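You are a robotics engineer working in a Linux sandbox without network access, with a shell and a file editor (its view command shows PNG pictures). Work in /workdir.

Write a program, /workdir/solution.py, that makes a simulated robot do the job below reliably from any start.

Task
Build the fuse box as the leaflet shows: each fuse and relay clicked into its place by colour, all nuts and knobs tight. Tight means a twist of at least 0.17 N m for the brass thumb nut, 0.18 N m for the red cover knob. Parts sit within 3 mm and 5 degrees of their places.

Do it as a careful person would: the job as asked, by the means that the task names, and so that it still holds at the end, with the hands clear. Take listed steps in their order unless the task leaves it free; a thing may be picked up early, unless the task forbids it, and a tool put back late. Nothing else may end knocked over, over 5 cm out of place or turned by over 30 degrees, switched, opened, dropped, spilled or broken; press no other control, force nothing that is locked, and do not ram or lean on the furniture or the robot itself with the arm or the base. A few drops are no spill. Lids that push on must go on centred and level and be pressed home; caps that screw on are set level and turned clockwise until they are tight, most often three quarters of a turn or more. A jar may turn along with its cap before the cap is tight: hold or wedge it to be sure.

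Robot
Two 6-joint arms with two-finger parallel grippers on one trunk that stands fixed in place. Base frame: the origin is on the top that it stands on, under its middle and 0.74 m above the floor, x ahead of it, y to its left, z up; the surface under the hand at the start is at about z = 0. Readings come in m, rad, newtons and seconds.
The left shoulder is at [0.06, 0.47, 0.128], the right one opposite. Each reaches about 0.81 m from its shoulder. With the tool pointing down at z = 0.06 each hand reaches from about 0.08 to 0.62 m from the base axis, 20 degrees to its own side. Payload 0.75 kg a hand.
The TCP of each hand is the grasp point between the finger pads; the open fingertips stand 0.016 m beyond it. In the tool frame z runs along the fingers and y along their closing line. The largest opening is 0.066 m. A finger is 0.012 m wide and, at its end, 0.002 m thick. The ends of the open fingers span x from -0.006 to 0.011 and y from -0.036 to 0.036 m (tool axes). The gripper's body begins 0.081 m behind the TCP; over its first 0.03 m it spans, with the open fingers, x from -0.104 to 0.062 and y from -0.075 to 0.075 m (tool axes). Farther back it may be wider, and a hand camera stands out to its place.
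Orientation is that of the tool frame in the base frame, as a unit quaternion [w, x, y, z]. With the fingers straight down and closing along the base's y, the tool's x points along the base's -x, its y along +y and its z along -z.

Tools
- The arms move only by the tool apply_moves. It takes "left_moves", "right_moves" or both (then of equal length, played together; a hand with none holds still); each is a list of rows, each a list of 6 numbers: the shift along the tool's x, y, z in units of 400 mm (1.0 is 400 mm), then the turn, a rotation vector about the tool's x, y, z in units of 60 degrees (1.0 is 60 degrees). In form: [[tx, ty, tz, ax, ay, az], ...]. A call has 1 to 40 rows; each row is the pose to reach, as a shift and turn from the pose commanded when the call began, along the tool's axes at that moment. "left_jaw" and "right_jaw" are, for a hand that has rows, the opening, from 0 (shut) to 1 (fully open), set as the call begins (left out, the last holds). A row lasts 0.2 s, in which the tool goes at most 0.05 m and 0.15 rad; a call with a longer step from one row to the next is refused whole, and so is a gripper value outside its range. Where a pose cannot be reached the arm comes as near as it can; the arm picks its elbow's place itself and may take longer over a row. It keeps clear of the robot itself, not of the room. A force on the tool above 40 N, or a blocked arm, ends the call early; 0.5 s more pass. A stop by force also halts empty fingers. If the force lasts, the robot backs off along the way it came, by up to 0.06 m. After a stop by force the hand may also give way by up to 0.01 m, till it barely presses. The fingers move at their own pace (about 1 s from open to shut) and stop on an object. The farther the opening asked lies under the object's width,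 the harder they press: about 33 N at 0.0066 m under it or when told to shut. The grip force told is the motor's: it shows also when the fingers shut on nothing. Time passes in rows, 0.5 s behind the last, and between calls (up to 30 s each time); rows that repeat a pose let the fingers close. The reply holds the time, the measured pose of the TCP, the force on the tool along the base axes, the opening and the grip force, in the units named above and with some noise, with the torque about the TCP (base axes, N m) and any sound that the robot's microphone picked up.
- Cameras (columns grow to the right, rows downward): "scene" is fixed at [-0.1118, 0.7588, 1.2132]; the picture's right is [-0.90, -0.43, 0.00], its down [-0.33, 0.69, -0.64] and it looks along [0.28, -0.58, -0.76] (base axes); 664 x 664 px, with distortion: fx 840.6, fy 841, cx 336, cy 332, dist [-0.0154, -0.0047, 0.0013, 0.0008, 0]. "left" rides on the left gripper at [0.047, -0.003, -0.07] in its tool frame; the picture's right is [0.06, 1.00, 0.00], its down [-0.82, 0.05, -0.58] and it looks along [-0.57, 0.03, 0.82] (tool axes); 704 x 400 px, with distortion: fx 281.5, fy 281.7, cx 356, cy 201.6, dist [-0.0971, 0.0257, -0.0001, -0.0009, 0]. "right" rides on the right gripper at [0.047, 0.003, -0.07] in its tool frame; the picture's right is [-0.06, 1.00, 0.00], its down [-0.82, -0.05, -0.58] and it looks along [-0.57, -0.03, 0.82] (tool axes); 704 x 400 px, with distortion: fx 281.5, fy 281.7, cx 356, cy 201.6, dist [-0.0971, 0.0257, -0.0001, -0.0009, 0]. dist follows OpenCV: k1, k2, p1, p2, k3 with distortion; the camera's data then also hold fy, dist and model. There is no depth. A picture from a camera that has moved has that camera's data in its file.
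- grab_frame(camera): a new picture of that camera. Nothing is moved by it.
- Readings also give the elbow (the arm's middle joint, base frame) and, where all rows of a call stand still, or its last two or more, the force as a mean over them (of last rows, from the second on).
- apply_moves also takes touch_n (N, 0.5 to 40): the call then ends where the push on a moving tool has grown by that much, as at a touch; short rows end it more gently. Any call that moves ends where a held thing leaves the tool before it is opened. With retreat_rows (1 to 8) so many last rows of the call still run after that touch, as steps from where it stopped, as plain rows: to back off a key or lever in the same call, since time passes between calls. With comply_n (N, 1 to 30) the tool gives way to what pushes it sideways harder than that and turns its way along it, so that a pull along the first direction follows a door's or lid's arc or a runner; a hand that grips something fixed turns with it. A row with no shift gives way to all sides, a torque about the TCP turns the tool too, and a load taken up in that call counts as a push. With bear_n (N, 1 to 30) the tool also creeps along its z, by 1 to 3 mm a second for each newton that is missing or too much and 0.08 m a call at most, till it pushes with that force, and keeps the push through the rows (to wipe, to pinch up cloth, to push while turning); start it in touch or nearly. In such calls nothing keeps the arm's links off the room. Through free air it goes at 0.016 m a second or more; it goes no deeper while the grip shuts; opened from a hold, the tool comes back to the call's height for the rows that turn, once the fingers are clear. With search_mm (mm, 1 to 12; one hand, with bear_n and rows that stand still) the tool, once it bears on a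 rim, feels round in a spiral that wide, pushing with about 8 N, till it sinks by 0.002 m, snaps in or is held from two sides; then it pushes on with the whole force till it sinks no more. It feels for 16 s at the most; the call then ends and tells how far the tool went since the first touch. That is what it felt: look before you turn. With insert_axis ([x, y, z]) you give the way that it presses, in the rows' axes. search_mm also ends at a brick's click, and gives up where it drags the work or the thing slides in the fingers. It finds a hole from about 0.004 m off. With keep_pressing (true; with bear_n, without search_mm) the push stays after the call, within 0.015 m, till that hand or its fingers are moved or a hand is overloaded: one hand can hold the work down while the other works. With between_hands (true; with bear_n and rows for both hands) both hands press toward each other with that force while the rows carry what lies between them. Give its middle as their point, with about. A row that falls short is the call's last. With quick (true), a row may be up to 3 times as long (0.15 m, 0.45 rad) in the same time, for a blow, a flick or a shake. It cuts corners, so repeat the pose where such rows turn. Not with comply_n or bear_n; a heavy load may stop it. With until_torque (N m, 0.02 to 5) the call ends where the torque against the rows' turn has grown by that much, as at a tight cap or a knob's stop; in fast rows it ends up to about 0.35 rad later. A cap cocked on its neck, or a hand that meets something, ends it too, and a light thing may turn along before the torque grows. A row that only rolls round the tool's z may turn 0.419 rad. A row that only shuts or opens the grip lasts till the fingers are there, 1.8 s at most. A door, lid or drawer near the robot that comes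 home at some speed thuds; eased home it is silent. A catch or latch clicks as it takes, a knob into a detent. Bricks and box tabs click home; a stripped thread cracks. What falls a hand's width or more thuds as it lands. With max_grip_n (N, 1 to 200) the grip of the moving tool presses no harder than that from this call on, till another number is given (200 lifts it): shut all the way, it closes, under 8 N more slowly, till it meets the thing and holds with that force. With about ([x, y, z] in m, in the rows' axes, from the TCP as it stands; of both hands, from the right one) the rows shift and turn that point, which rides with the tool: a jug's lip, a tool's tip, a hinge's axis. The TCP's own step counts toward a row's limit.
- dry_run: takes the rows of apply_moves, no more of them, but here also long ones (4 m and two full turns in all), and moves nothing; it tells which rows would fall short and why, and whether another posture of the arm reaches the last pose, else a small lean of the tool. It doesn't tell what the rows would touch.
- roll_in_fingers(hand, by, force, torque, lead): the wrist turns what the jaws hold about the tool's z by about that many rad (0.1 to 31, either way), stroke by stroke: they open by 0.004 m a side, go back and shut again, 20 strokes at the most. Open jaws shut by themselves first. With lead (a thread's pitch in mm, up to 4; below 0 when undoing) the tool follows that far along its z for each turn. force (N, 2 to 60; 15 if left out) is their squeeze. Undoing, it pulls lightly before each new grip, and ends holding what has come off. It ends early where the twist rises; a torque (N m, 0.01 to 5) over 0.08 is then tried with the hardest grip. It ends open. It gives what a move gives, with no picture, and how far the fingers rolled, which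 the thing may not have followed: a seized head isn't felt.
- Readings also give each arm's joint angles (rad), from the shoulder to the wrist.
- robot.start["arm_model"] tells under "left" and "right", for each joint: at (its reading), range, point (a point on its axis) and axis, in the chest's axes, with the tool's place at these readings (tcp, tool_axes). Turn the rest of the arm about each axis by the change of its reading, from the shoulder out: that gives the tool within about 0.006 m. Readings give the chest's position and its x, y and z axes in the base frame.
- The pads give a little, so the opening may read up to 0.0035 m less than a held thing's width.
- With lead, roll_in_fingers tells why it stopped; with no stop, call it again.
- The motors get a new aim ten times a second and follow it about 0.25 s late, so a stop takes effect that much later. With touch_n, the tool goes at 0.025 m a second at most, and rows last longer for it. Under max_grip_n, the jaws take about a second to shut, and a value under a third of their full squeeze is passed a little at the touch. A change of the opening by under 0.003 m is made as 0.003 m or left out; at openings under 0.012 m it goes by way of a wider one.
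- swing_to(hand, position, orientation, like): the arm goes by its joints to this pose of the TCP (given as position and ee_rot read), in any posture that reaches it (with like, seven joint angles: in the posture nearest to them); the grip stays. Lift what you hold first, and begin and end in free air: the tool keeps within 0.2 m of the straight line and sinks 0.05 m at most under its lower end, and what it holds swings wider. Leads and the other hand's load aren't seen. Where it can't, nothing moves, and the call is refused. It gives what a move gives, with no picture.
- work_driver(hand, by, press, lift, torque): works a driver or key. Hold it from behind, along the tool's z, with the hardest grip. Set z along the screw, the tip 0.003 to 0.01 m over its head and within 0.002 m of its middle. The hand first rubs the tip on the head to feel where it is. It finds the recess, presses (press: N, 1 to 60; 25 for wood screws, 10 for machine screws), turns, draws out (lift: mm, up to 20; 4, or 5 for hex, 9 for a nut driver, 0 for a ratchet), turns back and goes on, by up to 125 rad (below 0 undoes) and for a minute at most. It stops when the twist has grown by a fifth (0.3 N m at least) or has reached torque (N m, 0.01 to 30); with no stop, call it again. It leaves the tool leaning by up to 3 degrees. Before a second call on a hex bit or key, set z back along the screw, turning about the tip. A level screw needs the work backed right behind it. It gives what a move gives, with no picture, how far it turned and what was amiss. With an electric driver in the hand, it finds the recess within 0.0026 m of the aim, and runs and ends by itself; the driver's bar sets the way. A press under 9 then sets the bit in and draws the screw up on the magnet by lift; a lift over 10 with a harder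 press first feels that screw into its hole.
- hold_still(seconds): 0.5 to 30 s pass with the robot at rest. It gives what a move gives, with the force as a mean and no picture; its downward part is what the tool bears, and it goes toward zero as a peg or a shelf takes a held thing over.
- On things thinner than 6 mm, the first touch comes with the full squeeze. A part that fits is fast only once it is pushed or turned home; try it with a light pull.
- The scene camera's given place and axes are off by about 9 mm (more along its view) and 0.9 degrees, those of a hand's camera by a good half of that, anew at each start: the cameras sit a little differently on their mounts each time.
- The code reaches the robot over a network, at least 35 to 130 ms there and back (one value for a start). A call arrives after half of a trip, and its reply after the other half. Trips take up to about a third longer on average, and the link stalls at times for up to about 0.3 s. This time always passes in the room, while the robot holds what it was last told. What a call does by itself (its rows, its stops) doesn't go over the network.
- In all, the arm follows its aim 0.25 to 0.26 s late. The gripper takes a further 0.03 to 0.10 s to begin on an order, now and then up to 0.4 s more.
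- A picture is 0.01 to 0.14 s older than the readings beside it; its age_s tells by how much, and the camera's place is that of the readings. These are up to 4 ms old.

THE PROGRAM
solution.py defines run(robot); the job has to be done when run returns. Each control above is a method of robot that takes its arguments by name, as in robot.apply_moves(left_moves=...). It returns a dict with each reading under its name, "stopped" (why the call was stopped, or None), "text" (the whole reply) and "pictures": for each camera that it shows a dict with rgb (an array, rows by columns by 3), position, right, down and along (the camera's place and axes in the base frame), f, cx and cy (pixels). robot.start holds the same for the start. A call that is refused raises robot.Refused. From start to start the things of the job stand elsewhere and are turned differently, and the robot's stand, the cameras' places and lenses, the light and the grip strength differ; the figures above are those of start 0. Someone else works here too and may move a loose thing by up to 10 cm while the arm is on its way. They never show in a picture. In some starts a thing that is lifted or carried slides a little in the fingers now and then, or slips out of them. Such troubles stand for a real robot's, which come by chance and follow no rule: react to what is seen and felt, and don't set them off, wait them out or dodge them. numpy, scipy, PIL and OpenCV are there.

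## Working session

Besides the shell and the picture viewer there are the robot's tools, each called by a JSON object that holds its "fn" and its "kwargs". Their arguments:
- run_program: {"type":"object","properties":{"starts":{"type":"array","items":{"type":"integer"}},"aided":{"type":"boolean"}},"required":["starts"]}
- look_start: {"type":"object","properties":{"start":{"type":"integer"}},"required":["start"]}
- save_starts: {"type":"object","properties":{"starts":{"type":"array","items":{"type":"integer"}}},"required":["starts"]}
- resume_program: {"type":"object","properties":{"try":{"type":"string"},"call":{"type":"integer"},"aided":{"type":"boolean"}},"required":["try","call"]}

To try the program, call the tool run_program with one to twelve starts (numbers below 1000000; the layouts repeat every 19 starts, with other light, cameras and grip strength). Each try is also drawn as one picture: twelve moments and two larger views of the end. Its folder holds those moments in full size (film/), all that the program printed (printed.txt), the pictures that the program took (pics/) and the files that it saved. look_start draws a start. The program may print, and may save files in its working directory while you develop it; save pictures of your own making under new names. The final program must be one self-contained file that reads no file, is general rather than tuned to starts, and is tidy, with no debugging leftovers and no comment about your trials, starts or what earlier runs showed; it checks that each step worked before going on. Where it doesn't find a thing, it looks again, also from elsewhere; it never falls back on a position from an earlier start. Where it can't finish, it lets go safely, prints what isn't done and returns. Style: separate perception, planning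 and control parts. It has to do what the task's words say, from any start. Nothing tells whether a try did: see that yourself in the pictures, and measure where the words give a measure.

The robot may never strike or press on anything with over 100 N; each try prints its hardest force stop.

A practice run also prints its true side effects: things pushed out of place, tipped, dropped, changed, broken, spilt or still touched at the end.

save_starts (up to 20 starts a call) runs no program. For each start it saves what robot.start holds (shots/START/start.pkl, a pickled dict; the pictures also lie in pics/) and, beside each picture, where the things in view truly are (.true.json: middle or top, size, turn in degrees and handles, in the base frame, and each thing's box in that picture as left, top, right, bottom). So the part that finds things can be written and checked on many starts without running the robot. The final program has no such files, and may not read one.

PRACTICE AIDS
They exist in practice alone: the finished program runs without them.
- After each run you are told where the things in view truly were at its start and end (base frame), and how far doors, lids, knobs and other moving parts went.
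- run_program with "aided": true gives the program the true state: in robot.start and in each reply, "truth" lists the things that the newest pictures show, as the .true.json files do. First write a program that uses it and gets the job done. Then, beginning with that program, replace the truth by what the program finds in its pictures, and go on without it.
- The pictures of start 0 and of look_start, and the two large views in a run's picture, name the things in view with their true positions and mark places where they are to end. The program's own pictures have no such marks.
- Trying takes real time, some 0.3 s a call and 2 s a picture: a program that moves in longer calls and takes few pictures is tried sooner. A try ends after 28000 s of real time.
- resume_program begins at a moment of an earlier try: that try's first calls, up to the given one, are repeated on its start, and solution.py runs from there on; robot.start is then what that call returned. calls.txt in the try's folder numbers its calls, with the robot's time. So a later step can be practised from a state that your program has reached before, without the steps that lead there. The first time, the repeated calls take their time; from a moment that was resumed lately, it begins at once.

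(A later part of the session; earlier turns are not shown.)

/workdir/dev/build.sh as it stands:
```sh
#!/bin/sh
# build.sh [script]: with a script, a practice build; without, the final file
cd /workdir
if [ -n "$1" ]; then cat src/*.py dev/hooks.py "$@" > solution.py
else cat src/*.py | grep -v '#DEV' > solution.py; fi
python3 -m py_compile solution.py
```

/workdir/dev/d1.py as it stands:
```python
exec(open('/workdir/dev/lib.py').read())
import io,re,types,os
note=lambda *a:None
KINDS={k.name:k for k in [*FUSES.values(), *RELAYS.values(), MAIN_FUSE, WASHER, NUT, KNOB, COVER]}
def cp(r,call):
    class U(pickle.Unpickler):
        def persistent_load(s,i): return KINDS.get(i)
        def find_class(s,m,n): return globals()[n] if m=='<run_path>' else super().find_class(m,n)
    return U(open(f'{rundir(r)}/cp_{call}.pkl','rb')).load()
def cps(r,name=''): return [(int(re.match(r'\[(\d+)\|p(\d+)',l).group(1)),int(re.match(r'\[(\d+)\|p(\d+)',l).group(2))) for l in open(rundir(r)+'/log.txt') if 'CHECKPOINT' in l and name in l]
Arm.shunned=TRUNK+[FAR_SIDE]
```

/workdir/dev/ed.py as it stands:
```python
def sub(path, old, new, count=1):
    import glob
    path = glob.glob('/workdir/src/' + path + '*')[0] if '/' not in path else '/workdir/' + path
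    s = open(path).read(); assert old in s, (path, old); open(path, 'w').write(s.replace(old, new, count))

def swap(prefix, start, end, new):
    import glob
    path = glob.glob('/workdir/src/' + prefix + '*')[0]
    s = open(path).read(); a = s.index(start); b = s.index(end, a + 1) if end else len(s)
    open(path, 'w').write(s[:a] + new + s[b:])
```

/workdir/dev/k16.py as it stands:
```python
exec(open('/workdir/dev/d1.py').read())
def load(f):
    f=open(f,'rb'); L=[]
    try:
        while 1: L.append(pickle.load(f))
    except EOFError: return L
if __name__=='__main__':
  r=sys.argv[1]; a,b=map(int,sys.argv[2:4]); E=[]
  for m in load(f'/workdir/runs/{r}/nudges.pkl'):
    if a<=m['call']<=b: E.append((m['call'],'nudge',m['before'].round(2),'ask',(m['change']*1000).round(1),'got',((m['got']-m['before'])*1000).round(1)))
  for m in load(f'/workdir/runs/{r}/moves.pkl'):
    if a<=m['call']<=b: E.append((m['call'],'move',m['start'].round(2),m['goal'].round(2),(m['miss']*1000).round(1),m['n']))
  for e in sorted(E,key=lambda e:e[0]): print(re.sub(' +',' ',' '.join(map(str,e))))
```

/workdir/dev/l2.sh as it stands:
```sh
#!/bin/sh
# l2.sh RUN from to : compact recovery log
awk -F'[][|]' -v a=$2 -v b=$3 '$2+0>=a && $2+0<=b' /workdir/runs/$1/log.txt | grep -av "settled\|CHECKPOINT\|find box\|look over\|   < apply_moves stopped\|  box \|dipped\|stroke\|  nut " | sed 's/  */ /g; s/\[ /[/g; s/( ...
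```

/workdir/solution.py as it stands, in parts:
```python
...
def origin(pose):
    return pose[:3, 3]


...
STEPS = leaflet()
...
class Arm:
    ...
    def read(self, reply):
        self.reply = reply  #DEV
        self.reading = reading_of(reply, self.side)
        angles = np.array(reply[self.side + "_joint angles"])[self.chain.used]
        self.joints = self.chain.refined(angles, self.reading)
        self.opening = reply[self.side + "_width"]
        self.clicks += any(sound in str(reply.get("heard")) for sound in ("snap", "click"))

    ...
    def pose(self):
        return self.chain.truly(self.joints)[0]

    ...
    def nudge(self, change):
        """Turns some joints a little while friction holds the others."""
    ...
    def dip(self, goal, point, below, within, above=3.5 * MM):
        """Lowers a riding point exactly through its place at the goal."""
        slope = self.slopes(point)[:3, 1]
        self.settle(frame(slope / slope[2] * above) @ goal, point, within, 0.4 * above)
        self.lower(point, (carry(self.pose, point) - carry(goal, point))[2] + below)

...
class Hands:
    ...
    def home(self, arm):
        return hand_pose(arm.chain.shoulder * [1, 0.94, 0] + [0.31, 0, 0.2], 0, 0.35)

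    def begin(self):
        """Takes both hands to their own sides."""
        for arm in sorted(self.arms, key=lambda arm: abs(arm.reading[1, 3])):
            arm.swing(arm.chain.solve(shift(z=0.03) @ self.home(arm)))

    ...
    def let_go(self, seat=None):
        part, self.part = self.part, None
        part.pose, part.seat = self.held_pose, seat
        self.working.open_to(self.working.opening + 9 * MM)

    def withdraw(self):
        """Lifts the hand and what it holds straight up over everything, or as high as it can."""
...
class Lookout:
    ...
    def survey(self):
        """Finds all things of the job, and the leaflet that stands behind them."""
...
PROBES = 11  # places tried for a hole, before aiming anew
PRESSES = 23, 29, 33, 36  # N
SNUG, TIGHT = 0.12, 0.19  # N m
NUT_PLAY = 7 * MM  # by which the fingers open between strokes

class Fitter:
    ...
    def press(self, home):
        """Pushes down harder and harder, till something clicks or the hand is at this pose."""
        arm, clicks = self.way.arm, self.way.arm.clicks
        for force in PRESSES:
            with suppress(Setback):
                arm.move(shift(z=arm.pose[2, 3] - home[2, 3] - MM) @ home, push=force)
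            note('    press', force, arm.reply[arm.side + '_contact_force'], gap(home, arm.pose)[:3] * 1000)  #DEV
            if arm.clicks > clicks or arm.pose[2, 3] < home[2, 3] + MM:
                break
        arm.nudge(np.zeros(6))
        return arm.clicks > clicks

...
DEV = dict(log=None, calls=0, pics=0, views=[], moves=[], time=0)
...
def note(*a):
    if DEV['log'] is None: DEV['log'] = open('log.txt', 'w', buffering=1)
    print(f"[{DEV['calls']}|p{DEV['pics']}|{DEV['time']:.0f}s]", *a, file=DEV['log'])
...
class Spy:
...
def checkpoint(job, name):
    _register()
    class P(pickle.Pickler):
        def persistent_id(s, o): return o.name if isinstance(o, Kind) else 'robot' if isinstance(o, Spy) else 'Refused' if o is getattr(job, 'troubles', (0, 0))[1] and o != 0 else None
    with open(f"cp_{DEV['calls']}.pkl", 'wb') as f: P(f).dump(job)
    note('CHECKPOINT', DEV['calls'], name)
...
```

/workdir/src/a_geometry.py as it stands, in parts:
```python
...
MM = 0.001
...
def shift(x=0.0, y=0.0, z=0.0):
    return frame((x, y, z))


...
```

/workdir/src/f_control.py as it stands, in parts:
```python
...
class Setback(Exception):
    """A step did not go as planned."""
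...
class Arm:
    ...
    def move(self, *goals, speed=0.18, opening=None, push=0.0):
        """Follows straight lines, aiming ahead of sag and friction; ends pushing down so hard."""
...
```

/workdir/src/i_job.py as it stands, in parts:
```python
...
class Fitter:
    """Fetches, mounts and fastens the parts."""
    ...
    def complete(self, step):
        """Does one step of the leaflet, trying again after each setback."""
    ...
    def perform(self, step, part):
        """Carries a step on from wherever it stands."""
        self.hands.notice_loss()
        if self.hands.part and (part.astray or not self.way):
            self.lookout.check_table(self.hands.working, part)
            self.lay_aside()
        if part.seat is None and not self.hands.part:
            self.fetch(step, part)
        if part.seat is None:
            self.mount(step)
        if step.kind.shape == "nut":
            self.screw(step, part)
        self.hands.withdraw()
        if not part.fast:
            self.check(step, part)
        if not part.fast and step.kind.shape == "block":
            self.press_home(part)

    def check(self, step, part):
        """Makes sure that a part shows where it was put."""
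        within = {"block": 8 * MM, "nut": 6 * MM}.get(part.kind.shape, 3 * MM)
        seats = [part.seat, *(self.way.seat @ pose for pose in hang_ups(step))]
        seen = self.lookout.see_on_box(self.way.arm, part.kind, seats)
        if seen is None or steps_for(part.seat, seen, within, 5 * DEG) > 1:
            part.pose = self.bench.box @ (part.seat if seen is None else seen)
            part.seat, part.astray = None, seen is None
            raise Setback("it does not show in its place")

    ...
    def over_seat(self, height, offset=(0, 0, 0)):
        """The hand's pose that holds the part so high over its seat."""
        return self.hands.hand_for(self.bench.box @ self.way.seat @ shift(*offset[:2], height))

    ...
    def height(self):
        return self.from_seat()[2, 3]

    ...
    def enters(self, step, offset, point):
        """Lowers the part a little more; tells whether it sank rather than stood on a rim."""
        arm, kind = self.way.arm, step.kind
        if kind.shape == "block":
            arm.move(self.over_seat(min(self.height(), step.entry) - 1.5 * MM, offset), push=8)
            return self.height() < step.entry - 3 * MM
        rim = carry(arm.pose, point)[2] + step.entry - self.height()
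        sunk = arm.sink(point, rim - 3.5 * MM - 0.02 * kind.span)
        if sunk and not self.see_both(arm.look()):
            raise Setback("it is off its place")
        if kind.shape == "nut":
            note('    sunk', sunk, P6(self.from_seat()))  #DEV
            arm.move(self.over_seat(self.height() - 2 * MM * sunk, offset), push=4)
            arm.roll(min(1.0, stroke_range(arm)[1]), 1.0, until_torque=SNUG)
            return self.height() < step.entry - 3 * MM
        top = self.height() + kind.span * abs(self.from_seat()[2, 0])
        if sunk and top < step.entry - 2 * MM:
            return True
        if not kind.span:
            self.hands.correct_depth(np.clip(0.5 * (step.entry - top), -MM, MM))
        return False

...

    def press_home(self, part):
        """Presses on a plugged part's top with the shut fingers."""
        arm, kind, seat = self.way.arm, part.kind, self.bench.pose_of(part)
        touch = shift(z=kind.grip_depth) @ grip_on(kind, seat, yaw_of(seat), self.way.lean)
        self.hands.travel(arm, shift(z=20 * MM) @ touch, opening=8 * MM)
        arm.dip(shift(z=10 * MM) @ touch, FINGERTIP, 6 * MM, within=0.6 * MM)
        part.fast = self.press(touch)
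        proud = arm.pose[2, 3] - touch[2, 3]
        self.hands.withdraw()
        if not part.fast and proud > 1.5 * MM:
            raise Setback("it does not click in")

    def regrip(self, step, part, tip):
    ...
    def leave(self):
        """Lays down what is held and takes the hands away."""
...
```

```bash
cd /workdir; cat > dev/p29.py <<'E'
from ed import *
sub('i_', '''            self.press_home(part)
''', '''            self.press_home(step, part)
''')
sub('i_', '''{"block": 8 * MM, "nut": 6 * MM}''', '''{"block": 14 * MM, "nut": 6 * MM}''')
sub('i_', '''            arm.move(self.over_seat(min(self.height(), step.entry) - 1.5 * MM, offset), push=8)
            return''', '''            for push in (8, 14):  # the blades may wedge in the mouths of their slots
                deeper = self.over_seat(min(self.height(), step.entry) - 1.5 * MM, offset)
                arm.move(deeper, push=push)
                if not 1.5 * MM < step.entry - self.height() < 3 * MM:
                    break
            return''')
sub('i_', '''    def press_home(self, part):
        """Presses on a plugged part's top with the shut fingers."""''',
'''    def press_home(self, step, part):
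        """Presses on a plugged part's top with the shut fingers, and feels how deep it is."""''')
sub('i_', '''        if not part.fast and proud > 1.5 * MM:
            raise Setback("it does not click in")
''', '''        if part.fast or -3 * MM < proud < 1.5 * MM:
            return
        if not 0 < proud < step.entry - 2 * MM:  # pulled from half way in, it would lift the box
            part.pose, part.seat, part.astray = shift(z=proud) @ seat, None, proud < 0
        raise Setback("it does not click in")
''')
E
cd dev; python3 p29.py; cd ..; cat exp/full2.py; cat exp/drop2.py; dev/l2.sh 030_start244 686 735 170
```

```text
_locate = Lookout.locate
def locate(self, arm, part, grip):
    _locate(self, arm, part, grip)
    if part.kind is COVER and DEV['offsets']:
        x = DEV['offsets'].pop(); part.pose = part.pose @ shift(x * MM); note('SABOTAGE', x)
Lookout.locate = locate
def run(robot):
    robot = Spy(robot); F = Fitter(robot); done = 0
    rng = np.random.default_rng(int(np.asarray(robot.start['pictures']['scene']['rgb']).sum()) % 100000)
    DEV['offsets'] = [int(rng.choice([-1, 1]) * rng.choice([12, 15, 18, 22, 22]))]
    try:
        F.hands.begin(); F.lookout.survey()
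        for step in STEPS:
            checkpoint(F, str(step)); F.complete(step); done += 1
    except (*F.troubles, Lost) as e: note('STOPPED', e)
    except Exception: note('CRASH', traceback.format_exc()); print('CRASH')
    F.leave(); note('END'); builtins.print('done', done, 'time', round(DEV['time']))
import builtins
print = lambda *a, **k: builtins.print(*a, **k) if k else None
ATTEMPTS = 6
import builtins
print = lambda *a, **k: builtins.print(*a, **k) if k else None
_travel = Hands.travel
def travel(self, arm, goal, opening=WIDEST):
    rng = DEV.get('rng')
    if self.part and DEV.get('armed') and apart(arm.pose, goal) > .06:
        DEV['armed'] -= 1
        if not DEV['armed']:
            load = np.vstack([gripper_points(arm.opening), points_of(self.part.kind, self.hold)])
            way = route(arm, goal, load, self.bench.solids(self.part)); k = rng.integers(1, len(way) - 1)
            low = carry(way[k - 1], FINGERTIP)[2] > .12
            if low: k = 1
            arm.move(*way[:k]); arm.move(between(way[k - 1], way[k], .3), opening=arm.opening + .007); arm.shut()
            note('SABOTAGE', P6(self.held_pose)); raise Setback('let fall on purpose')
    _travel(self, arm, goal, opening)
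Hands.travel = travel
def run(robot):
    robot = Spy(robot); F = Fitter(robot); out = []
    rng = DEV['rng'] = np.random.default_rng(int(np.asarray(robot.start['pictures']['scene']['rgb']).sum()) % 100000)
    F.hands.begin(); F.lookout.survey()
    numbers = PLANS[rng.integers(len(PLANS))]
    for number in numbers:
        step = STEPS[number - 1]; DEV['armed'] = 1; t = DEV['time']
        try: checkpoint(F, str(step)); F.complete(step); out.append(f'{number}:{DEV["time"] - t:.0f}s'); note('DONE', step)
        except Exception as e:
            out.append(f'{number}:FAIL'); note('FAILED', step, e if isinstance(e, F.troubles) else traceback.format_exc())
            with suppress(*F.troubles):
                if F.hands.part: F.hands.let_go()
                F.hands.withdraw()
            if step.kind is COVER: break
    F.leave(); builtins.print(*out)
PLANS = [(1, 2, 4, 6, 10, 11), (1, 7, 9, 12, 13), (3, 5, 14, 18, 19)]
[687|p95|1369s] locate cover [228 268 0. 0. -0. 72] [0.09 -0.13 0.03] 147 1.0
[687|p95|1369s] SABOTAGE 12
[687|p95|1369s] room 98
[693|p95|1380s] grasp cover tips [-0.58 -0.51 0.1 ] w 0.0136 25
[696|p96|1388s] hold [-1.6 0.5 0.8 0.9 -0.1 0.5] 44 0.74
[699|p96|1393s] runaway [-1.55 4.49 -10 3.29 14 0.04]
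[701|p96|1396s] runaway [-1.29 14 -21 2.31 6.24 3.7 ]
[703|p96|1398s] runaway [-1.41 5.48 -8.83 4. 6.92 -2.09]
[708|p96|1405s] runaway [0.84 5.84 -10 -3.28 2.72 0.88]
[710|p96|1407s] runaway [0.56 4.08 -8.46 -2.33 7.21 1.48]
[713|p96|1411s] miss [4.5 -0.9 32 -0.8 0.2 -0.1] [-0.6, 1.8, 0.3]
[713|p96|1411s] SETBACK part 18 (cover) it does not go in
[716|p97|1414s] slid? [-0.3 -0.4 -0.8 -0.6 7.4 -0.1] 43 0.76 0.27
[716|p97|1414s] hold [-0.3 -0.4 -0.8 -0.6 7.4 -0.1] 43 0.76
[722|p97|1434s] laid cover [193 133 10 0.4 -1.6 -89] lean -31 [-0.5, -0.7, 11]
[725|p97|1438s] STEP part 18 (cover) right -20 180
[728|p98|1448s] locate cover [190 120 1. -0.1 -0. -90] [-2.74 -12 0.97] 56 0.41
[728|p98|1448s] SETBACK part 18 (cover) the cover is not where it was
```

```bash
cd /workdir; awk -F'[][|]' '$2+0>=712 && $2+0<=724' runs/030_start244/log.txt | sed 's/  */ /g' | cut -c1-220; sed -n '713,724p' runs/030_start244/calls.txt | cut -c1-160; cd dev; python3 k16.py 030_start244 713 722 2>&1 | cut -c1-220 | head -20
```

```text
[712|p96|1409s] dipped [ 4.9 -0.3 31.4 -0.7 0.1 -0.1] [-1.4, 3.3, 6.4]
[713|p96|1411s] miss [ 4.5 -0.9 32.2 -0.8 0.2 -0.1] [-0.6, 1.8, 0.3]
[713|p96|1411s] SETBACK part 18 (cover) it does not go in
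[713|p96|1411s] CHECKPOINT 713 setback
[716|p97|1414s] slid? [-0.3 -0.4 -0.8 -0.6 7.4 -0.1] 43 0.76 0.27
[716|p97|1414s] hold [-0.3 -0.4 -0.8 -0.6 7.4 -0.1] 43 0.76
[719|p97|1425s] < apply_moves stopped in row 2 (left hand): the force on the tool passed its limit at 49 N (the readings are from after the stop); the commanded pose is now the measured one {}
[722|p97|1434s] laid cover [193.5 133. 10.1 0.4 -1.6 -89.6] lean -31 [-0.5, -0.7, 11.1]
713 1410.8 s apply_moves
714 1412.8 s apply_moves
715 1413.7 s swing_to
716 1413.8 s grab_frame
717 1421.9 s apply_moves
718 1422.7 s swing_to
719 1424.9 s apply_moves
720 1425.8 s swing_to
721 1431.5 s apply_moves
722 1433.5 s apply_moves
723 1434.7 s apply_moves
724 1436.9 s apply_moves
713 nudge [ 1.15 0.85 0.66 0.25 1.29 -0.3 ] ask [0. 5.5 0. 0. 0. 0. ] got [ 0.5 1.8 -6.8 0.3 7.7 1.5]
714 move [ 1.15 0.85 0.65 0.25 1.3 -0.3 ] [ 1.15 0.9 0.45 0.24 1.44 -0.27] [ 0.4 0.2 2.1 2.3 -1.3 2.6] 5
717 move [ 1.15 0.91 0.42 0.24 1.47 -0.27] [ 1.15 0.95 0.32 0.24 1.53 -0.26] [ 0.2 1. 2.1 2.1 -2.3 2.6] 4
721 move [ 1.14 0.82 0.71 0.25 1.35 -0.3 ] [ 0.99 -0.14 2.4 0.71 0.51 -1. ] [ 1.6 -1.4 -0.5 2.5 -1.3 1.8] 18
722 move [ 0.99 -0.13 2.39 0.7 0.51 -1. ] [ 0.99 -0.1 2.42 0.79 0.46 -1.09] [ 3. -5.4 9.8 -27.6 -6.7 7.8] 5
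```

```bash
cd /workdir; grep -n "press_home" src/i_job.py; cat > exp/unclick.py <<'E'
import builtins
print = lambda *a, **k: builtins.print(*a, **k) if k else None
_press, _finds = Fitter.press, Fitter.finds_hole
def press(self, home):
    if self.hands.part and DEV.get('mode'):
        note('SABOTAGE no press', DEV['mode']); DEV['mode'] = None
        self.way.arm.nudge(np.zeros(6)); return False
    return _press(self, home)
def finds_hole(self, step):
    if DEV.get('mode') == 'rim':
        self.way.arm.dip(self.over_seat(step.entry, np.array([2.5 * MM, 0, 0])), origin(self.hands.hold), MM, within=0.4 * MM)
        return True
    return _finds(self, step)
Fitter.press, Fitter.finds_hole = press, finds_hole
def run(robot):
    robot = Spy(robot); F = Fitter(robot); out = []
    rng = np.random.default_rng(int(np.asarray(robot.start['pictures']['scene']['rgb']).sum()) % 100000)
    F.hands.begin(); F.lookout.survey()
    for number in (6, 7, 8, 9, 10, 11, 12):
        step = STEPS[number - 1]; mode = DEV['mode'] = str(rng.choice(['half', 'half', 'rim'])); t = DEV['time']
        try: checkpoint(F, str(step)); F.complete(step); out.append(f'{number}{mode[0]}:{DEV["time"] - t:.0f}s'); note('DONE', step)
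        except Exception as e:
            out.append(f'{number}{mode[0]}:FAIL'); note('FAILED', step, e if isinstance(e, F.troubles) else traceback.format_exc())
            with suppress(*F.troubles):
                if F.hands.part: F.hands.let_go()
                F.hands.withdraw()
    F.leave(); builtins.print(*out, 'clicks', F.hands.right.clicks + F.hands.left.clicks)
E
dev/build.sh exp/unclick.py; python3 -c "import ast;ast.parse(open('solution.py').read())"
```

```text
71:            self.press_home(step, part)
259:    def press_home(self, step, part):
```

{"fn": "run_program", "kwargs": {"starts": [252,253,254,255,256,257], "aided": true}}

```text
start 252: the program ran to its end; ended at 861 s after 455 calls; force stops 3, the hardest at 45 N; side effects: none; picture: runs/031_start252/film.png
truly, at the start (base frame, m): fuse box body middle [0.22, -0.151, 0.039], turned -97.0 degrees; main fuse middle [0.378, 0.078, 0.014], turned -88.0 degrees; flat washer middle [0.349, 0.155, 0.007], turned -93.0 degrees; flat washer middle [0.414, 0.13, 0.007], turned -89.0 degrees; clear cover middle [0.192, 0.201, 0.026], turned -105.0 degrees; red blade fuse middle [0.225, -0.492, 0.022], turned -90.0 degrees; yellow blade fuse middle [0.225, -0.352, 0.022], turned -90.0 degrees; green blade fuse middle [0.225, -0.548, 0.022], turned -90.0 degrees; orange blade fuse middle [0.225, -0.408, 0.022], turned -90.0 degrees; yellow blade fuse middle [0.225, -0.436, 0.022], turned -90.0 degrees; red blade fuse middle [0.225, -0.38, 0.022], turned -90.0 degrees; orange blade fuse middle [0.225, -0.52, 0.022], turned -90.0 degrees; green blade fuse middle [0.225, -0.464, 0.022], turned -90.0 degrees; grey power relay middle [0.295, -0.479, 0.024], turned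 -90.0 degrees; blue power relay middle [0.295, -0.363, 0.024], turned -90.0 degrees; blue power relay middle [0.295, -0.537, 0.024], turned -90.0 degrees
truly, at the end (base frame, m): fuse box body middle [0.22, -0.151, 0.039], turned -97.0 degrees; main fuse middle [0.378, 0.078, 0.014], turned -88.0 degrees; flat washer middle [0.349, 0.155, 0.007], turned -93.0 degrees; flat washer middle [0.414, 0.13, 0.007], turned -89.0 degrees; clear cover middle [0.192, 0.201, 0.026], turned -105.0 degrees; red blade fuse middle [0.225, -0.492, 0.022], turned -90.0 degrees; yellow blade fuse middle [0.17, -0.082, 0.03], turned -97.0 degrees; green blade fuse middle [0.225, -0.548, 0.022], turned -90.0 degrees; orange blade fuse middle [0.225, -0.408, 0.022], turned -90.0 degrees; yellow blade fuse middle [0.225, -0.436, 0.022], turned -90.0 degrees; red blade fuse middle [0.172, -0.067, 0.03], turned -97.0 degrees; orange blade fuse middle [0.225, -0.52, 0.022], turned -90.0 degrees; green blade fuse middle [0.169, -0.097, 0.03], turned -97.0 degrees; grey power relay middle [0.221, -0.078, 0.032], turned -97.0 degrees; blue power relay middle [0.217, -0.109, 0.032], turned -97.0 degrees; blue power relay middle [0.214, -0.141, 0.032], turned -97.0 degrees
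6h:92s 7r:173s 8h:58s 9r:104s 10r:173s 11h:55s 12h:61s clicks 7

start 253: the program ran to its end; ended at 1016 s after 561 calls; force stops 0; side effects: none; picture: runs/031_start253/film.png
truly, at the start (base frame, m): fuse box body middle [0.327, -0.153, 0.039], turned -93.0 degrees; main fuse middle [0.38, 0.06, 0.014], turned -90.0 degrees; flat washer middle [0.36, 0.101, 0.012], turned -101.0 degrees; flat washer middle [0.412, 0.13, 0.007], turned -92.0 degrees; clear cover middle [0.195, 0.195, 0.026], turned -70.0 degrees; red blade fuse middle [0.225, -0.492, 0.022], turned -90.0 degrees; yellow blade fuse middle [0.225, -0.352, 0.022], turned -90.0 degrees; green blade fuse middle [0.225, -0.548, 0.022], turned -90.0 degrees; orange blade fuse middle [0.225, -0.408, 0.022], turned -90.0 degrees; yellow blade fuse middle [0.225, -0.436, 0.022], turned -90.0 degrees; red blade fuse middle [0.225, -0.38, 0.022], turned -90.0 degrees; orange blade fuse middle [0.225, -0.52, 0.022], turned -90.0 degrees; green blade fuse middle [0.225, -0.464, 0.022], turned -90.0 degrees; grey power relay middle [0.295, -0.479, 0.024], turned -90.0 degrees; blue power relay middle [0.295, -0.363, 0.024], turned -90.0 degrees; blue power relay middle [0.295, -0.537, 0.024], turned -90.0 degrees
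truly, at the end (base frame, m): fuse box body middle [0.328, -0.154, 0.039], turned -93.0 degrees; main fuse middle [0.38, 0.06, 0.014], turned -90.0 degrees; flat washer middle [0.36, 0.101, 0.012], turned -101.0 degrees; flat washer middle [0.412, 0.13, 0.007], turned -92.0 degrees; clear cover middle [0.195, 0.195, 0.026], turned -70.0 degrees; red blade fuse middle [0.225, -0.492, 0.022], turned -90.0 degrees; yellow blade fuse middle [0.273, -0.089, 0.03], turned -93.0 degrees; green blade fuse middle [0.225, -0.548, 0.022], turned -90.0 degrees; orange blade fuse middle [0.225, -0.408, 0.022], turned -90.0 degrees; yellow blade fuse middle [0.225, -0.436, 0.022], turned -90.0 degrees; red blade fuse middle [0.273, -0.074, 0.03], turned 87.0 degrees; orange blade fuse middle [0.225, -0.52, 0.022], turned -90.0 degrees; green blade fuse middle [0.272, -0.104, 0.029], turned -93.0 degrees; grey power relay middle [0.323, -0.081, 0.032], turned -93.0 degrees; blue power relay middle [0.322, -0.113, 0.032], turned -93.0 degrees; blue power relay middle [0.32, -0.145, 0.032], turned -93.0 degrees
6r:127s 7h:50s 8r:308s 9r:120s 10r:164s 11h:48s 12h:53s clicks 7

start 254: the program ran to its end; ended at 840 s after 437 calls; force stops 1, the hardest at 40 N; side effects: none; picture: runs/031_start254/film.png
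truly, at the start (base frame, m): fuse box body middle [0.27, -0.063, 0.039], turned -90.0 degrees; main fuse middle [0.375, 0.171, 0.014], turned -87.0 degrees; flat washer middle [0.358, 0.215, 0.016], turned -90.0 degrees; flat washer middle [0.402, 0.215, 0.016], turned -90.0 degrees; clear cover middle [0.245, 0.252, 0.026], turned -86.0 degrees; red blade fuse middle [0.225, -0.392, 0.022], turned -90.0 degrees; yellow blade fuse middle [0.225, -0.252, 0.022], turned -90.0 degrees; green blade fuse middle [0.225, -0.448, 0.022], turned -90.0 degrees; orange blade fuse middle [0.225, -0.308, 0.022], turned -90.0 degrees; yellow blade fuse middle [0.225, -0.336, 0.022], turned -90.0 degrees; red blade fuse middle [0.225, -0.28, 0.022], turned -90.0 degrees; orange blade fuse middle [0.225, -0.42, 0.022], turned -90.0 degrees; green blade fuse middle [0.225, -0.364, 0.022], turned -90.0 degrees; grey power relay middle [0.295, -0.379, 0.024], turned -90.0 degrees; blue power relay middle [0.295, -0.263, 0.024], turned -90.0 degrees; blue power relay middle [0.295, -0.437, 0.024], turned -90.0 degrees
truly, at the end (base frame, m): fuse box body middle [0.27, -0.063, 0.039], turned -90.0 degrees; main fuse middle [0.375, 0.171, 0.014], turned -87.0 degrees; flat washer middle [0.358, 0.215, 0.016], turned -90.0 degrees; flat washer middle [0.402, 0.215, 0.016], turned -90.0 degrees; clear cover middle [0.245, 0.252, 0.026], turned -86.0 degrees; red blade fuse middle [0.225, -0.392, 0.022], turned -90.0 degrees; yellow blade fuse middle [0.211, -0.001, 0.03], turned -90.0 degrees; green blade fuse middle [0.225, -0.448, 0.022], turned -90.0 degrees; orange blade fuse middle [0.225, -0.308, 0.022], turned -90.0 degrees; yellow blade fuse middle [0.225, -0.336, 0.022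], turned -90.0 degrees; red blade fuse middle [0.211, 0.014, 0.03], turned -90.0 degrees; orange blade fuse middle [0.225, -0.42, 0.022], turned -90.0 degrees; green blade fuse middle [0.211, -0.016, 0.03], turned -90.0 degrees; grey power relay middle [0.261, 0.01, 0.032], turned -90.0 degrees; blue power relay middle [0.262, -0.022, 0.032], turned -90.0 degrees; blue power relay middle [0.262, -0.054, 0.032], turned -90.0 degrees
6r:137s 7r:102s 8h:53s 9r:124s 10h:51s 11h:49s 12r:174s clicks 7

start 255: the program ran to its end; ended at 680 s after 332 calls; force stops 0; side effects: none; picture: runs/031_start255/film.png
truly, at the start (base frame, m): fuse box body middle [0.329, -0.138, 0.039], turned -77.0 degrees; main fuse middle [0.38, 0.06, 0.014], turned -90.0 degrees; flat washer middle [0.368, 0.098, 0.007], turned -80.0 degrees; flat washer middle [0.402, 0.115, 0.016], turned -90.0 degrees; clear cover middle [0.196, 0.165, 0.026], turned -99.0 degrees; red blade fuse middle [0.225, -0.492, 0.022], turned -90.0 degrees; yellow blade fuse middle [0.225, -0.352, 0.022], turned -90.0 degrees; green blade fuse middle [0.225, -0.548, 0.022], turned -90.0 degrees; orange blade fuse middle [0.225, -0.408, 0.022], turned -90.0 degrees; yellow blade fuse middle [0.225, -0.436, 0.022], turned -90.0 degrees; red blade fuse middle [0.225, -0.38, 0.022], turned -90.0 degrees; orange blade fuse middle [0.225, -0.52, 0.022], turned -90.0 degrees; green blade fuse middle [0.225, -0.464, 0.022], turned -90.0 degrees; grey power relay middle [0.295, -0.479, 0.024], turned -90.0 degrees; blue power relay middle [0.295, -0.363, 0.024], turned -90.0 degrees; blue power relay middle [0.295, -0.537, 0.024], turned -90.0 degrees
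truly, at the end (base frame, m): fuse box body middle [0.328, -0.137, 0.039], turned -77.0 degrees; main fuse middle [0.38, 0.06, 0.014], turned -90.0 degrees; flat washer middle [0.368, 0.098, 0.007], turned -80.0 degrees; flat washer middle [0.402, 0.115, 0.016], turned -90.0 degrees; clear cover middle [0.196, 0.165, 0.026], turned -99.0 degrees; red blade fuse middle [0.225, -0.492, 0.022], turned -90.0 degrees; yellow blade fuse middle [0.257, -0.09, 0.03], turned -77.0 degrees; green blade fuse middle [0.225, -0.548, 0.022], turned -90.0 degrees; orange blade fuse middle [0.225, -0.408, 0.022], turned -90.0 degrees; yellow blade fuse middle [0.225, -0.436, 0.022], turned -90.0 degrees; red blade fuse middle [0.254, -0.076, 0.03], turned 103.0 degrees; orange blade fuse middle [0.225, -0.52, 0.022], turned -90.0 degrees; green blade fuse middle [0.261, -0.105, 0.03], turned -77.0 degrees; grey power relay middle [0.304, -0.069, 0.032], turned -77.0 degrees; blue power relay middle [0.311, -0.1, 0.032], turned -77.0 degrees; blue power relay middle [0.318, -0.131, 0.032], turned -77.0 degrees
6h:83s 7h:48s 8h:48s 9h:60s 10r:189s 11h:52s 12h:54s clicks 7

start 256: the program ran to its end; ended at 653 s after 331 calls; force stops 0; side effects: none; picture: runs/031_start256/film.png
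truly, at the start (base frame, m): fuse box body middle [0.242, -0.075, 0.039], turned -80.0 degrees; main fuse middle [0.376, 0.168, 0.014], turned -88.0 degrees; flat washer middle [0.358, 0.215, 0.016], turned -90.0 degrees; flat washer middle [0.402, 0.215, 0.016], turned -90.0 degrees; clear cover middle [0.208, 0.225, 0.026], turned -84.0 degrees; red blade fuse middle [0.225, -0.392, 0.022], turned -90.0 degrees; yellow blade fuse middle [0.225, -0.252, 0.022], turned -90.0 degrees; green blade fuse middle [0.225, -0.448, 0.022], turned -90.0 degrees; orange blade fuse middle [0.225, -0.308, 0.022], turned -90.0 degrees; yellow blade fuse middle [0.225, -0.336, 0.022], turned -90.0 degrees; red blade fuse middle [0.225, -0.28, 0.022], turned -90.0 degrees; orange blade fuse middle [0.225, -0.42, 0.022], turned -90.0 degrees; green blade fuse middle [0.225, -0.364, 0.022], turned -90.0 degrees; grey power relay middle [0.295, -0.379, 0.024], turned -90.0 degrees; blue power relay middle [0.295, -0.263, 0.024], turned -90.0 degrees; blue power relay middle [0.295, -0.437, 0.024], turned -90.0 degrees
truly, at the end (base frame, m): fuse box body middle [0.242, -0.075, 0.039], turned -80.0 degrees; main fuse middle [0.376, 0.168, 0.014], turned -88.0 degrees; flat washer middle [0.358, 0.215, 0.016], turned -90.0 degrees; flat washer middle [0.402, 0.215, 0.016], turned -90.0 degrees; clear cover middle [0.208, 0.225, 0.026], turned -84.0 degrees; red blade fuse middle [0.225, -0.392, 0.022], turned -90.0 degrees; yellow blade fuse middle [0.174, -0.024, 0.03], turned -80.0 degrees; green blade fuse middle [0.225, -0.448, 0.022], turned -90.0 degrees; orange blade fuse middle [0.225, -0.308, 0.022], turned -90.0 degrees; yellow blade fuse middle [0.225, -0.336,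 0.022], turned -90.0 degrees; red blade fuse middle [0.171, -0.009, 0.03], turned -80.0 degrees; orange blade fuse middle [0.225, -0.42, 0.022], turned -90.0 degrees; green blade fuse middle [0.177, -0.039, 0.029], turned -80.0 degrees; grey power relay middle [0.222, -0.005, 0.032], turned -80.0 degrees; blue power relay middle [0.228, -0.036, 0.032], turned -80.0 degrees; blue power relay middle [0.233, -0.068, 0.032], turned -80.0 degrees
6r:130s 7h:50s 8h:54s 9h:52s 10h:57s 11r:113s 12h:48s clicks 7

start 257: the program ran to its end; ended at 779 s after 421 calls; force stops 2, the hardest at 41 N; side effects: none; picture: runs/031_start257/film.png
truly, at the start (base frame, m): fuse box body middle [0.261, -0.068, 0.039], turned -80.0 degrees; main fuse middle [0.381, 0.172, 0.014], turned -79.0 degrees; flat washer middle [0.358, 0.215, 0.016], turned -90.0 degrees; flat washer middle [0.402, 0.215, 0.016], turned -90.0 degrees; clear cover middle [0.234, 0.228, 0.026], turned -103.0 degrees; red blade fuse middle [0.225, -0.392, 0.022], turned -90.0 degrees; yellow blade fuse middle [0.225, -0.252, 0.022], turned -90.0 degrees; green blade fuse middle [0.225, -0.448, 0.022], turned -90.0 degrees; orange blade fuse middle [0.225, -0.308, 0.022], turned -90.0 degrees; yellow blade fuse middle [0.225, -0.336, 0.022], turned -90.0 degrees; red blade fuse middle [0.225, -0.28, 0.022], turned -90.0 degrees; orange blade fuse middle [0.225, -0.42, 0.022], turned -90.0 degrees; green blade fuse middle [0.225, -0.364, 0.022], turned -90.0 degrees; grey power relay middle [0.295, -0.379, 0.024], turned -90.0 degrees; blue power relay middle [0.295, -0.263, 0.024], turned -90.0 degrees; blue power relay middle [0.295, -0.437, 0.024], turned -90.0 degrees
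truly, at the end (base frame, m): fuse box body middle [0.259, -0.069, 0.039], turned -79.0 degrees; main fuse middle [0.381, 0.172, 0.014], turned -79.0 degrees; flat washer middle [0.358, 0.215, 0.016], turned -90.0 degrees; flat washer middle [0.402, 0.215, 0.016], turned -90.0 degrees; clear cover middle [0.234, 0.228, 0.026], turned -103.0 degrees; red blade fuse middle [0.225, -0.392, 0.022], turned -90.0 degrees; yellow blade fuse middle [0.191, -0.018, 0.03], turned 101.0 degrees; green blade fuse middle [0.225, -0.448, 0.022], turned -90.0 degrees; orange blade fuse middle [0.225, -0.308, 0.022], turned -90.0 degrees; yellow blade fuse middle [0.225, -0.336, 0.022], turned -90.0 degrees; red blade fuse middle [0.188, -0.004, 0.03], turned -79.0 degrees; orange blade fuse middle [0.225, -0.42, 0.022], turned -90.0 degrees; green blade fuse middle [0.193, -0.033, 0.03], turned -79.0 degrees; grey power relay middle [0.238, 0.001, 0.032], turned -79.0 degrees; blue power relay middle [0.244, -0.03, 0.032], turned -79.0 degrees; blue power relay middle [0.25, -0.062, 0.032], turned -79.0 degrees
6r:161s 7h:58s 8h:57s 9r:100s 10h:47s 11r:162s 12h:49s clicks 7
```

```bash
cd /workdir; grep -a -B2 -A2 "force on" runs/031_start*/log.txt | sed 's/runs\/031_//; s/\/log.txt//; s/  */ /g; s/(the readings.*//' | cut -c1-150; dev/l2.sh 031_start253 0 600 | sed -n '/STEP part 8/,/DONE part 8/p' | grep -a "STEP\|SETBACK\|seated\|slid\|RIGHTING\|press\|DONE"
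```

```text
start252-[123|p34|286s] press 23 [1.7, 2.1, 27.2] [ 0.55 1.74 10.9 ]
start252-[124|p34|288s] press 29 [0.4, 0.7, 31.6] [ 0.59 1.73 10.9 ]
start252:[125|p34|290s] < apply_moves stopped in row 8 (right hand): the force on the tool passed its limit at 41 N 
start252-[126|p34|291s] press 33 [-0.5, -0.7, -1.5] [ 0.34 1.73 10.96]
start252:[127|p34|293s] < apply_moves stopped in row 8 (right hand): the force on the tool passed its limit at 43 N 
start252-[128|p34|294s] press 36 [-0.8, -0.5, -0.6] [ 0.33 1.8 11.04]
start252-[131|p34|298s] SETBACK part 7 (blue relay) it does not click in
--
start252-[266|p45|514s] press 29 [-1.2, -0.9, 30.5] [ 0.06 0.71 10.92]
start252-[267|p45|516s] press 33 [-1.8, -1.9, 36.6] [ 0.03 0.66 11.01]
start252:[268|p45|518s] < apply_moves stopped in row 8 (right hand): the force on the tool passed its limit at 45 N 
start252-[269|p45|519s] press 36 [1.0, 2.7, 0.3] [-0.16 0.83 11.15]
start252-[272|p45|523s] SETBACK part 9 (white relay) it does not click in
--
start254-[87|p29|227s] press 23 [-2.2, -7.1, 22.2] [ 0.18 0.71 10.18]
start254-[88|p29|230s] press 29 [-3.3, -6.0, 27.6] [ 0.07 0.66 10.2 ]
start254:[89|p29|232s] < apply_moves stopped in row 8 (right hand): the force on the tool passed its limit at 40 N 
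start254-[90|p29|233s] press 33 [1.4, 0.4, -0.4] [ 0.18 -0.28 10.7 ]
start254-[91|p29|235s] press 36 [-0.4, -2.7, 34.6] [ 0.21 0.63 10.32]
--
start257-[86|p29|221s] press 29 [2.4, 7.1, 34.8] [ 0.85 1.26 10.97]
start257-[87|p29|223s] press 33 [1.8, 3.3, 34.0] [ 0.93 1.32 10.91]
start257:[88|p29|226s] < apply_moves stopped in row 8 (right hand): the force on the tool passed its limit at 40 N 
start257-[89|p29|227s] press 36 [1.7, 3.5, 1.4] [ 0.94 1.48 11.15]
start257-[92|p29|231s] SETBACK part 6 (grey relay) it does not click in
--
start257-[247|p41|464s] press 29 [1.6, 2.8, 37.0] [-0.7 -0.95 11.03]
start257-[248|p41|466s] press 33 [-0.3, 1.0, 37.7] [-0.61 -0.91 10.96]
start257:[249|p41|469s] < apply_moves stopped in row 8 (right hand): the force on the tool passed its limit at 41 N 
start257-[250|p41|469s] press 36 [0.3, 1.3, -0.5] [ 0.31 1.03 11.28]
start257-[253|p41|474s] SETBACK part 9 (white relay) it does not click in
[147|p35|319s] STEP part 8 (blue relay) right 0.0 180
[164|p37|348s] SABOTAGE no press rim
[169|p38|354s] seated? blue relay [-0. 0.1 -0.2 -0. -0.9 -0. ] 39 [0.62, 0.38, 0.56]
[171|p39|358s] seated? blue relay [2.3 -0.6 12 0.3 1.7 -0.2] 65 [0.5, 0.92, 0.49]
[176|p39|368s] press 23 [-1.2, -2.4, 25] [0.55 0.34 10]
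[177|p39|370s] press 29 [0.4, 0.6, 31] [0.46 0.3 11]
[178|p39|372s] press 33 [0.2, 0.3, 35] [0.61 0.25 10]
[179|p39|374s] press 36 [0.9, 1.7, 39] [0.57 0.37 11 ]
[182|p39|378s] SETBACK part 8 (blue relay) it does not click in
[187|p40|385s] STEP part 8 (blue relay) right 0.0 180
[198|p42|403s] slid? [4.8 0.6 3.3 -0.2 -3.9 -0.1] 53 0.84 0.43
[205|p43|417s] SETBACK part 8 (blue relay) it does not go in
[327|p46|591s] SETBACK part 8 (blue relay) it does not go in
[333|p48|601s] slid? [-0. -0.7 -4. 0.3 7.8 0.1] 49 0.78 0.57
[341|p48|619s] press 23 [1.1, 1.2, 20] [-0.5 -0.25 4.07]
[342|p48|622s] press 29 [2.2, 3.3, 28] [-0.59 -0.29 0.02]
[346|p48|627s] DONE part 8 (blue relay)
```

```bash
cd /workdir; cat > dev/p30.py <<'E'
from ed import *
sub('i_', '''            self.press_home(step, part)
''', '''            self.press_home(part)
''')
sub('i_', 'def press_home(self, step, part):', 'def press_home(self, part):')
sub('i_', '''PRESSES = 23, 29, 33, 36  # N
''', '''PRESSES = 23, 29, 33, 36  # N
UNPLUGGED = 9 * MM  # a fuse or relay that stands so proud is not in its slots
''')
sub('i_', '''            if arm.clicks > clicks or arm.pose[2, 3] < home[2, 3] + MM:
''', '''            if arm.clicks > clicks or not MM < arm.pose[2, 3] - home[2, 3] < UNPLUGGED:
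''')
sub('i_', '''0 < proud < step.entry - 2 * MM:''', '''0 < proud < UNPLUGGED:''')
E
cd dev; python3 p30.py; cd ..; dev/build.sh; python3 dev/lint.py | grep -v shadow; cp solution.py tmp/solution_v2.py; grep -c "DEV\|note(" solution.py; wc -l solution.py; sed -n '/    def enters/,/    def regrip/p' solution.py; head -40 solution.py
```

```text
unused globals ['run']
unused methods ['run']
unused attrs set()
unused local box_model {'eye'}
lines 2849 {100: 0, 105: 0, 110: 0, 115: 0, 120: 0}
no doc ['__init__', '__init__', 'model', '__init__', '__init__']
0
2848 solution.py
    def enters(self, step, offset, point):
        """Lowers the part a little more; tells whether it sank rather than stood on a rim."""
        arm, kind = self.way.arm, step.kind
        if kind.shape == "block":
            for push in (8, 14):  # the blades may wedge in the mouths of their slots
                deeper = self.over_seat(min(self.height(), step.entry) - 1.5 * MM, offset)
                arm.move(deeper, push=push)
                if not 1.5 * MM < step.entry - self.height() < 3 * MM:
                    break
            return self.height() < step.entry - 3 * MM
        rim = carry(arm.pose, point)[2] + step.entry - self.height()
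        sunk = arm.sink(point, rim - 3.5 * MM - 0.02 * kind.span)
        if sunk and not self.see_both(arm.look()):
            raise Setback("it is off its place")
        if kind.shape == "nut":
            arm.move(self.over_seat(self.height() - 2 * MM * sunk, offset), push=4)
            arm.roll(min(1.0, stroke_range(arm)[1]), 1.0, until_torque=SNUG)
            return self.height() < step.entry - 3 * MM
        top = self.height() + kind.span * abs(self.from_seat()[2, 0])
        if sunk and top < step.entry - 2 * MM:
            return True
        if not kind.span:
            self.hands.correct_depth(np.clip(0.5 * (step.entry - top), -MM, MM))
        return False

    def press(self, home):
        """Pushes down harder and harder, till something clicks or the hand is at this pose."""
        arm, clicks = self.way.arm, self.way.arm.clicks
        for force in PRESSES:
            with suppress(Setback):
                arm.move(shift(z=arm.pose[2, 3] - home[2, 3] - MM) @ home, push=force)
            if arm.clicks > clicks or not MM < arm.pose[2, 3] - home[2, 3] < UNPLUGGED:
                break
        arm.nudge(np.zeros(6))
        return arm.clicks > clicks

    def press_home(self, part):
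        """Presses on a plugged part's top with the shut fingers, and feels how deep it is."""
        arm, kind, seat = self.way.arm, part.kind, self.bench.pose_of(part)
        touch = shift(z=kind.grip_depth) @ grip_on(kind, seat, yaw_of(seat), self.way.lean)
        self.hands.travel(arm, shift(z=20 * MM) @ touch, opening=8 * MM)
        arm.dip(shift(z=10 * MM) @ touch, FINGERTIP, 6 * MM, within=0.6 * MM)
        part.fast = self.press(touch)
        proud = arm.pose[2, 3] - touch[2, 3]
        self.hands.withdraw()
        if part.fast or -3 * MM < proud < 1.5 * MM:
            return
        if not 0 < proud < UNPLUGGED:  # pulled from half way in, it would lift the box
            part.pose, part.seat, part.astray = shift(z=proud) @ seat, None, proud < 0
        raise Setback("it does not click in")

    def regrip(self, step, part, tip):
"""Builds the fuse box: main fuse, washers, nuts, relays, blade fuses, cover and knobs.

The hands' cameras first survey the table, which also calibrates the arms. Each part is then
looked at, taken, lined up with its place in one picture, felt into it, and pressed till it
clicks or turned till it is tight. A part that is moved or slips is searched for and righted.

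The file's parts are geometry, the kit's dimensions, perception, control, planning and the
job. Poses are 4 x 4 matrices; lengths are in metres and angles in radians unless it says so.
"""
from contextlib import suppress
from copy import copy
from dataclasses import dataclass, field, replace
from functools import partial
from itertools import combinations, product
from typing import Callable

import cv2
import numpy as np
from scipy.ndimage import gaussian_filter1d, maximum_filter1d
from scipy.optimize import least_squares, linear_sum_assignment
from scipy.spatial.transform import Rotation

# ======================================================================================
# Geometry
# ======================================================================================

MM = 0.001
DEG = np.pi / 180
X, Y, Z = np.eye(3)


def frame(position=(0, 0, 0), axes=None):
    pose = np.eye(4)
    pose[:3, 3] = position
    if axes is not None:
        pose[:3, :3] = axes
    return pose


def twist(vector):
```

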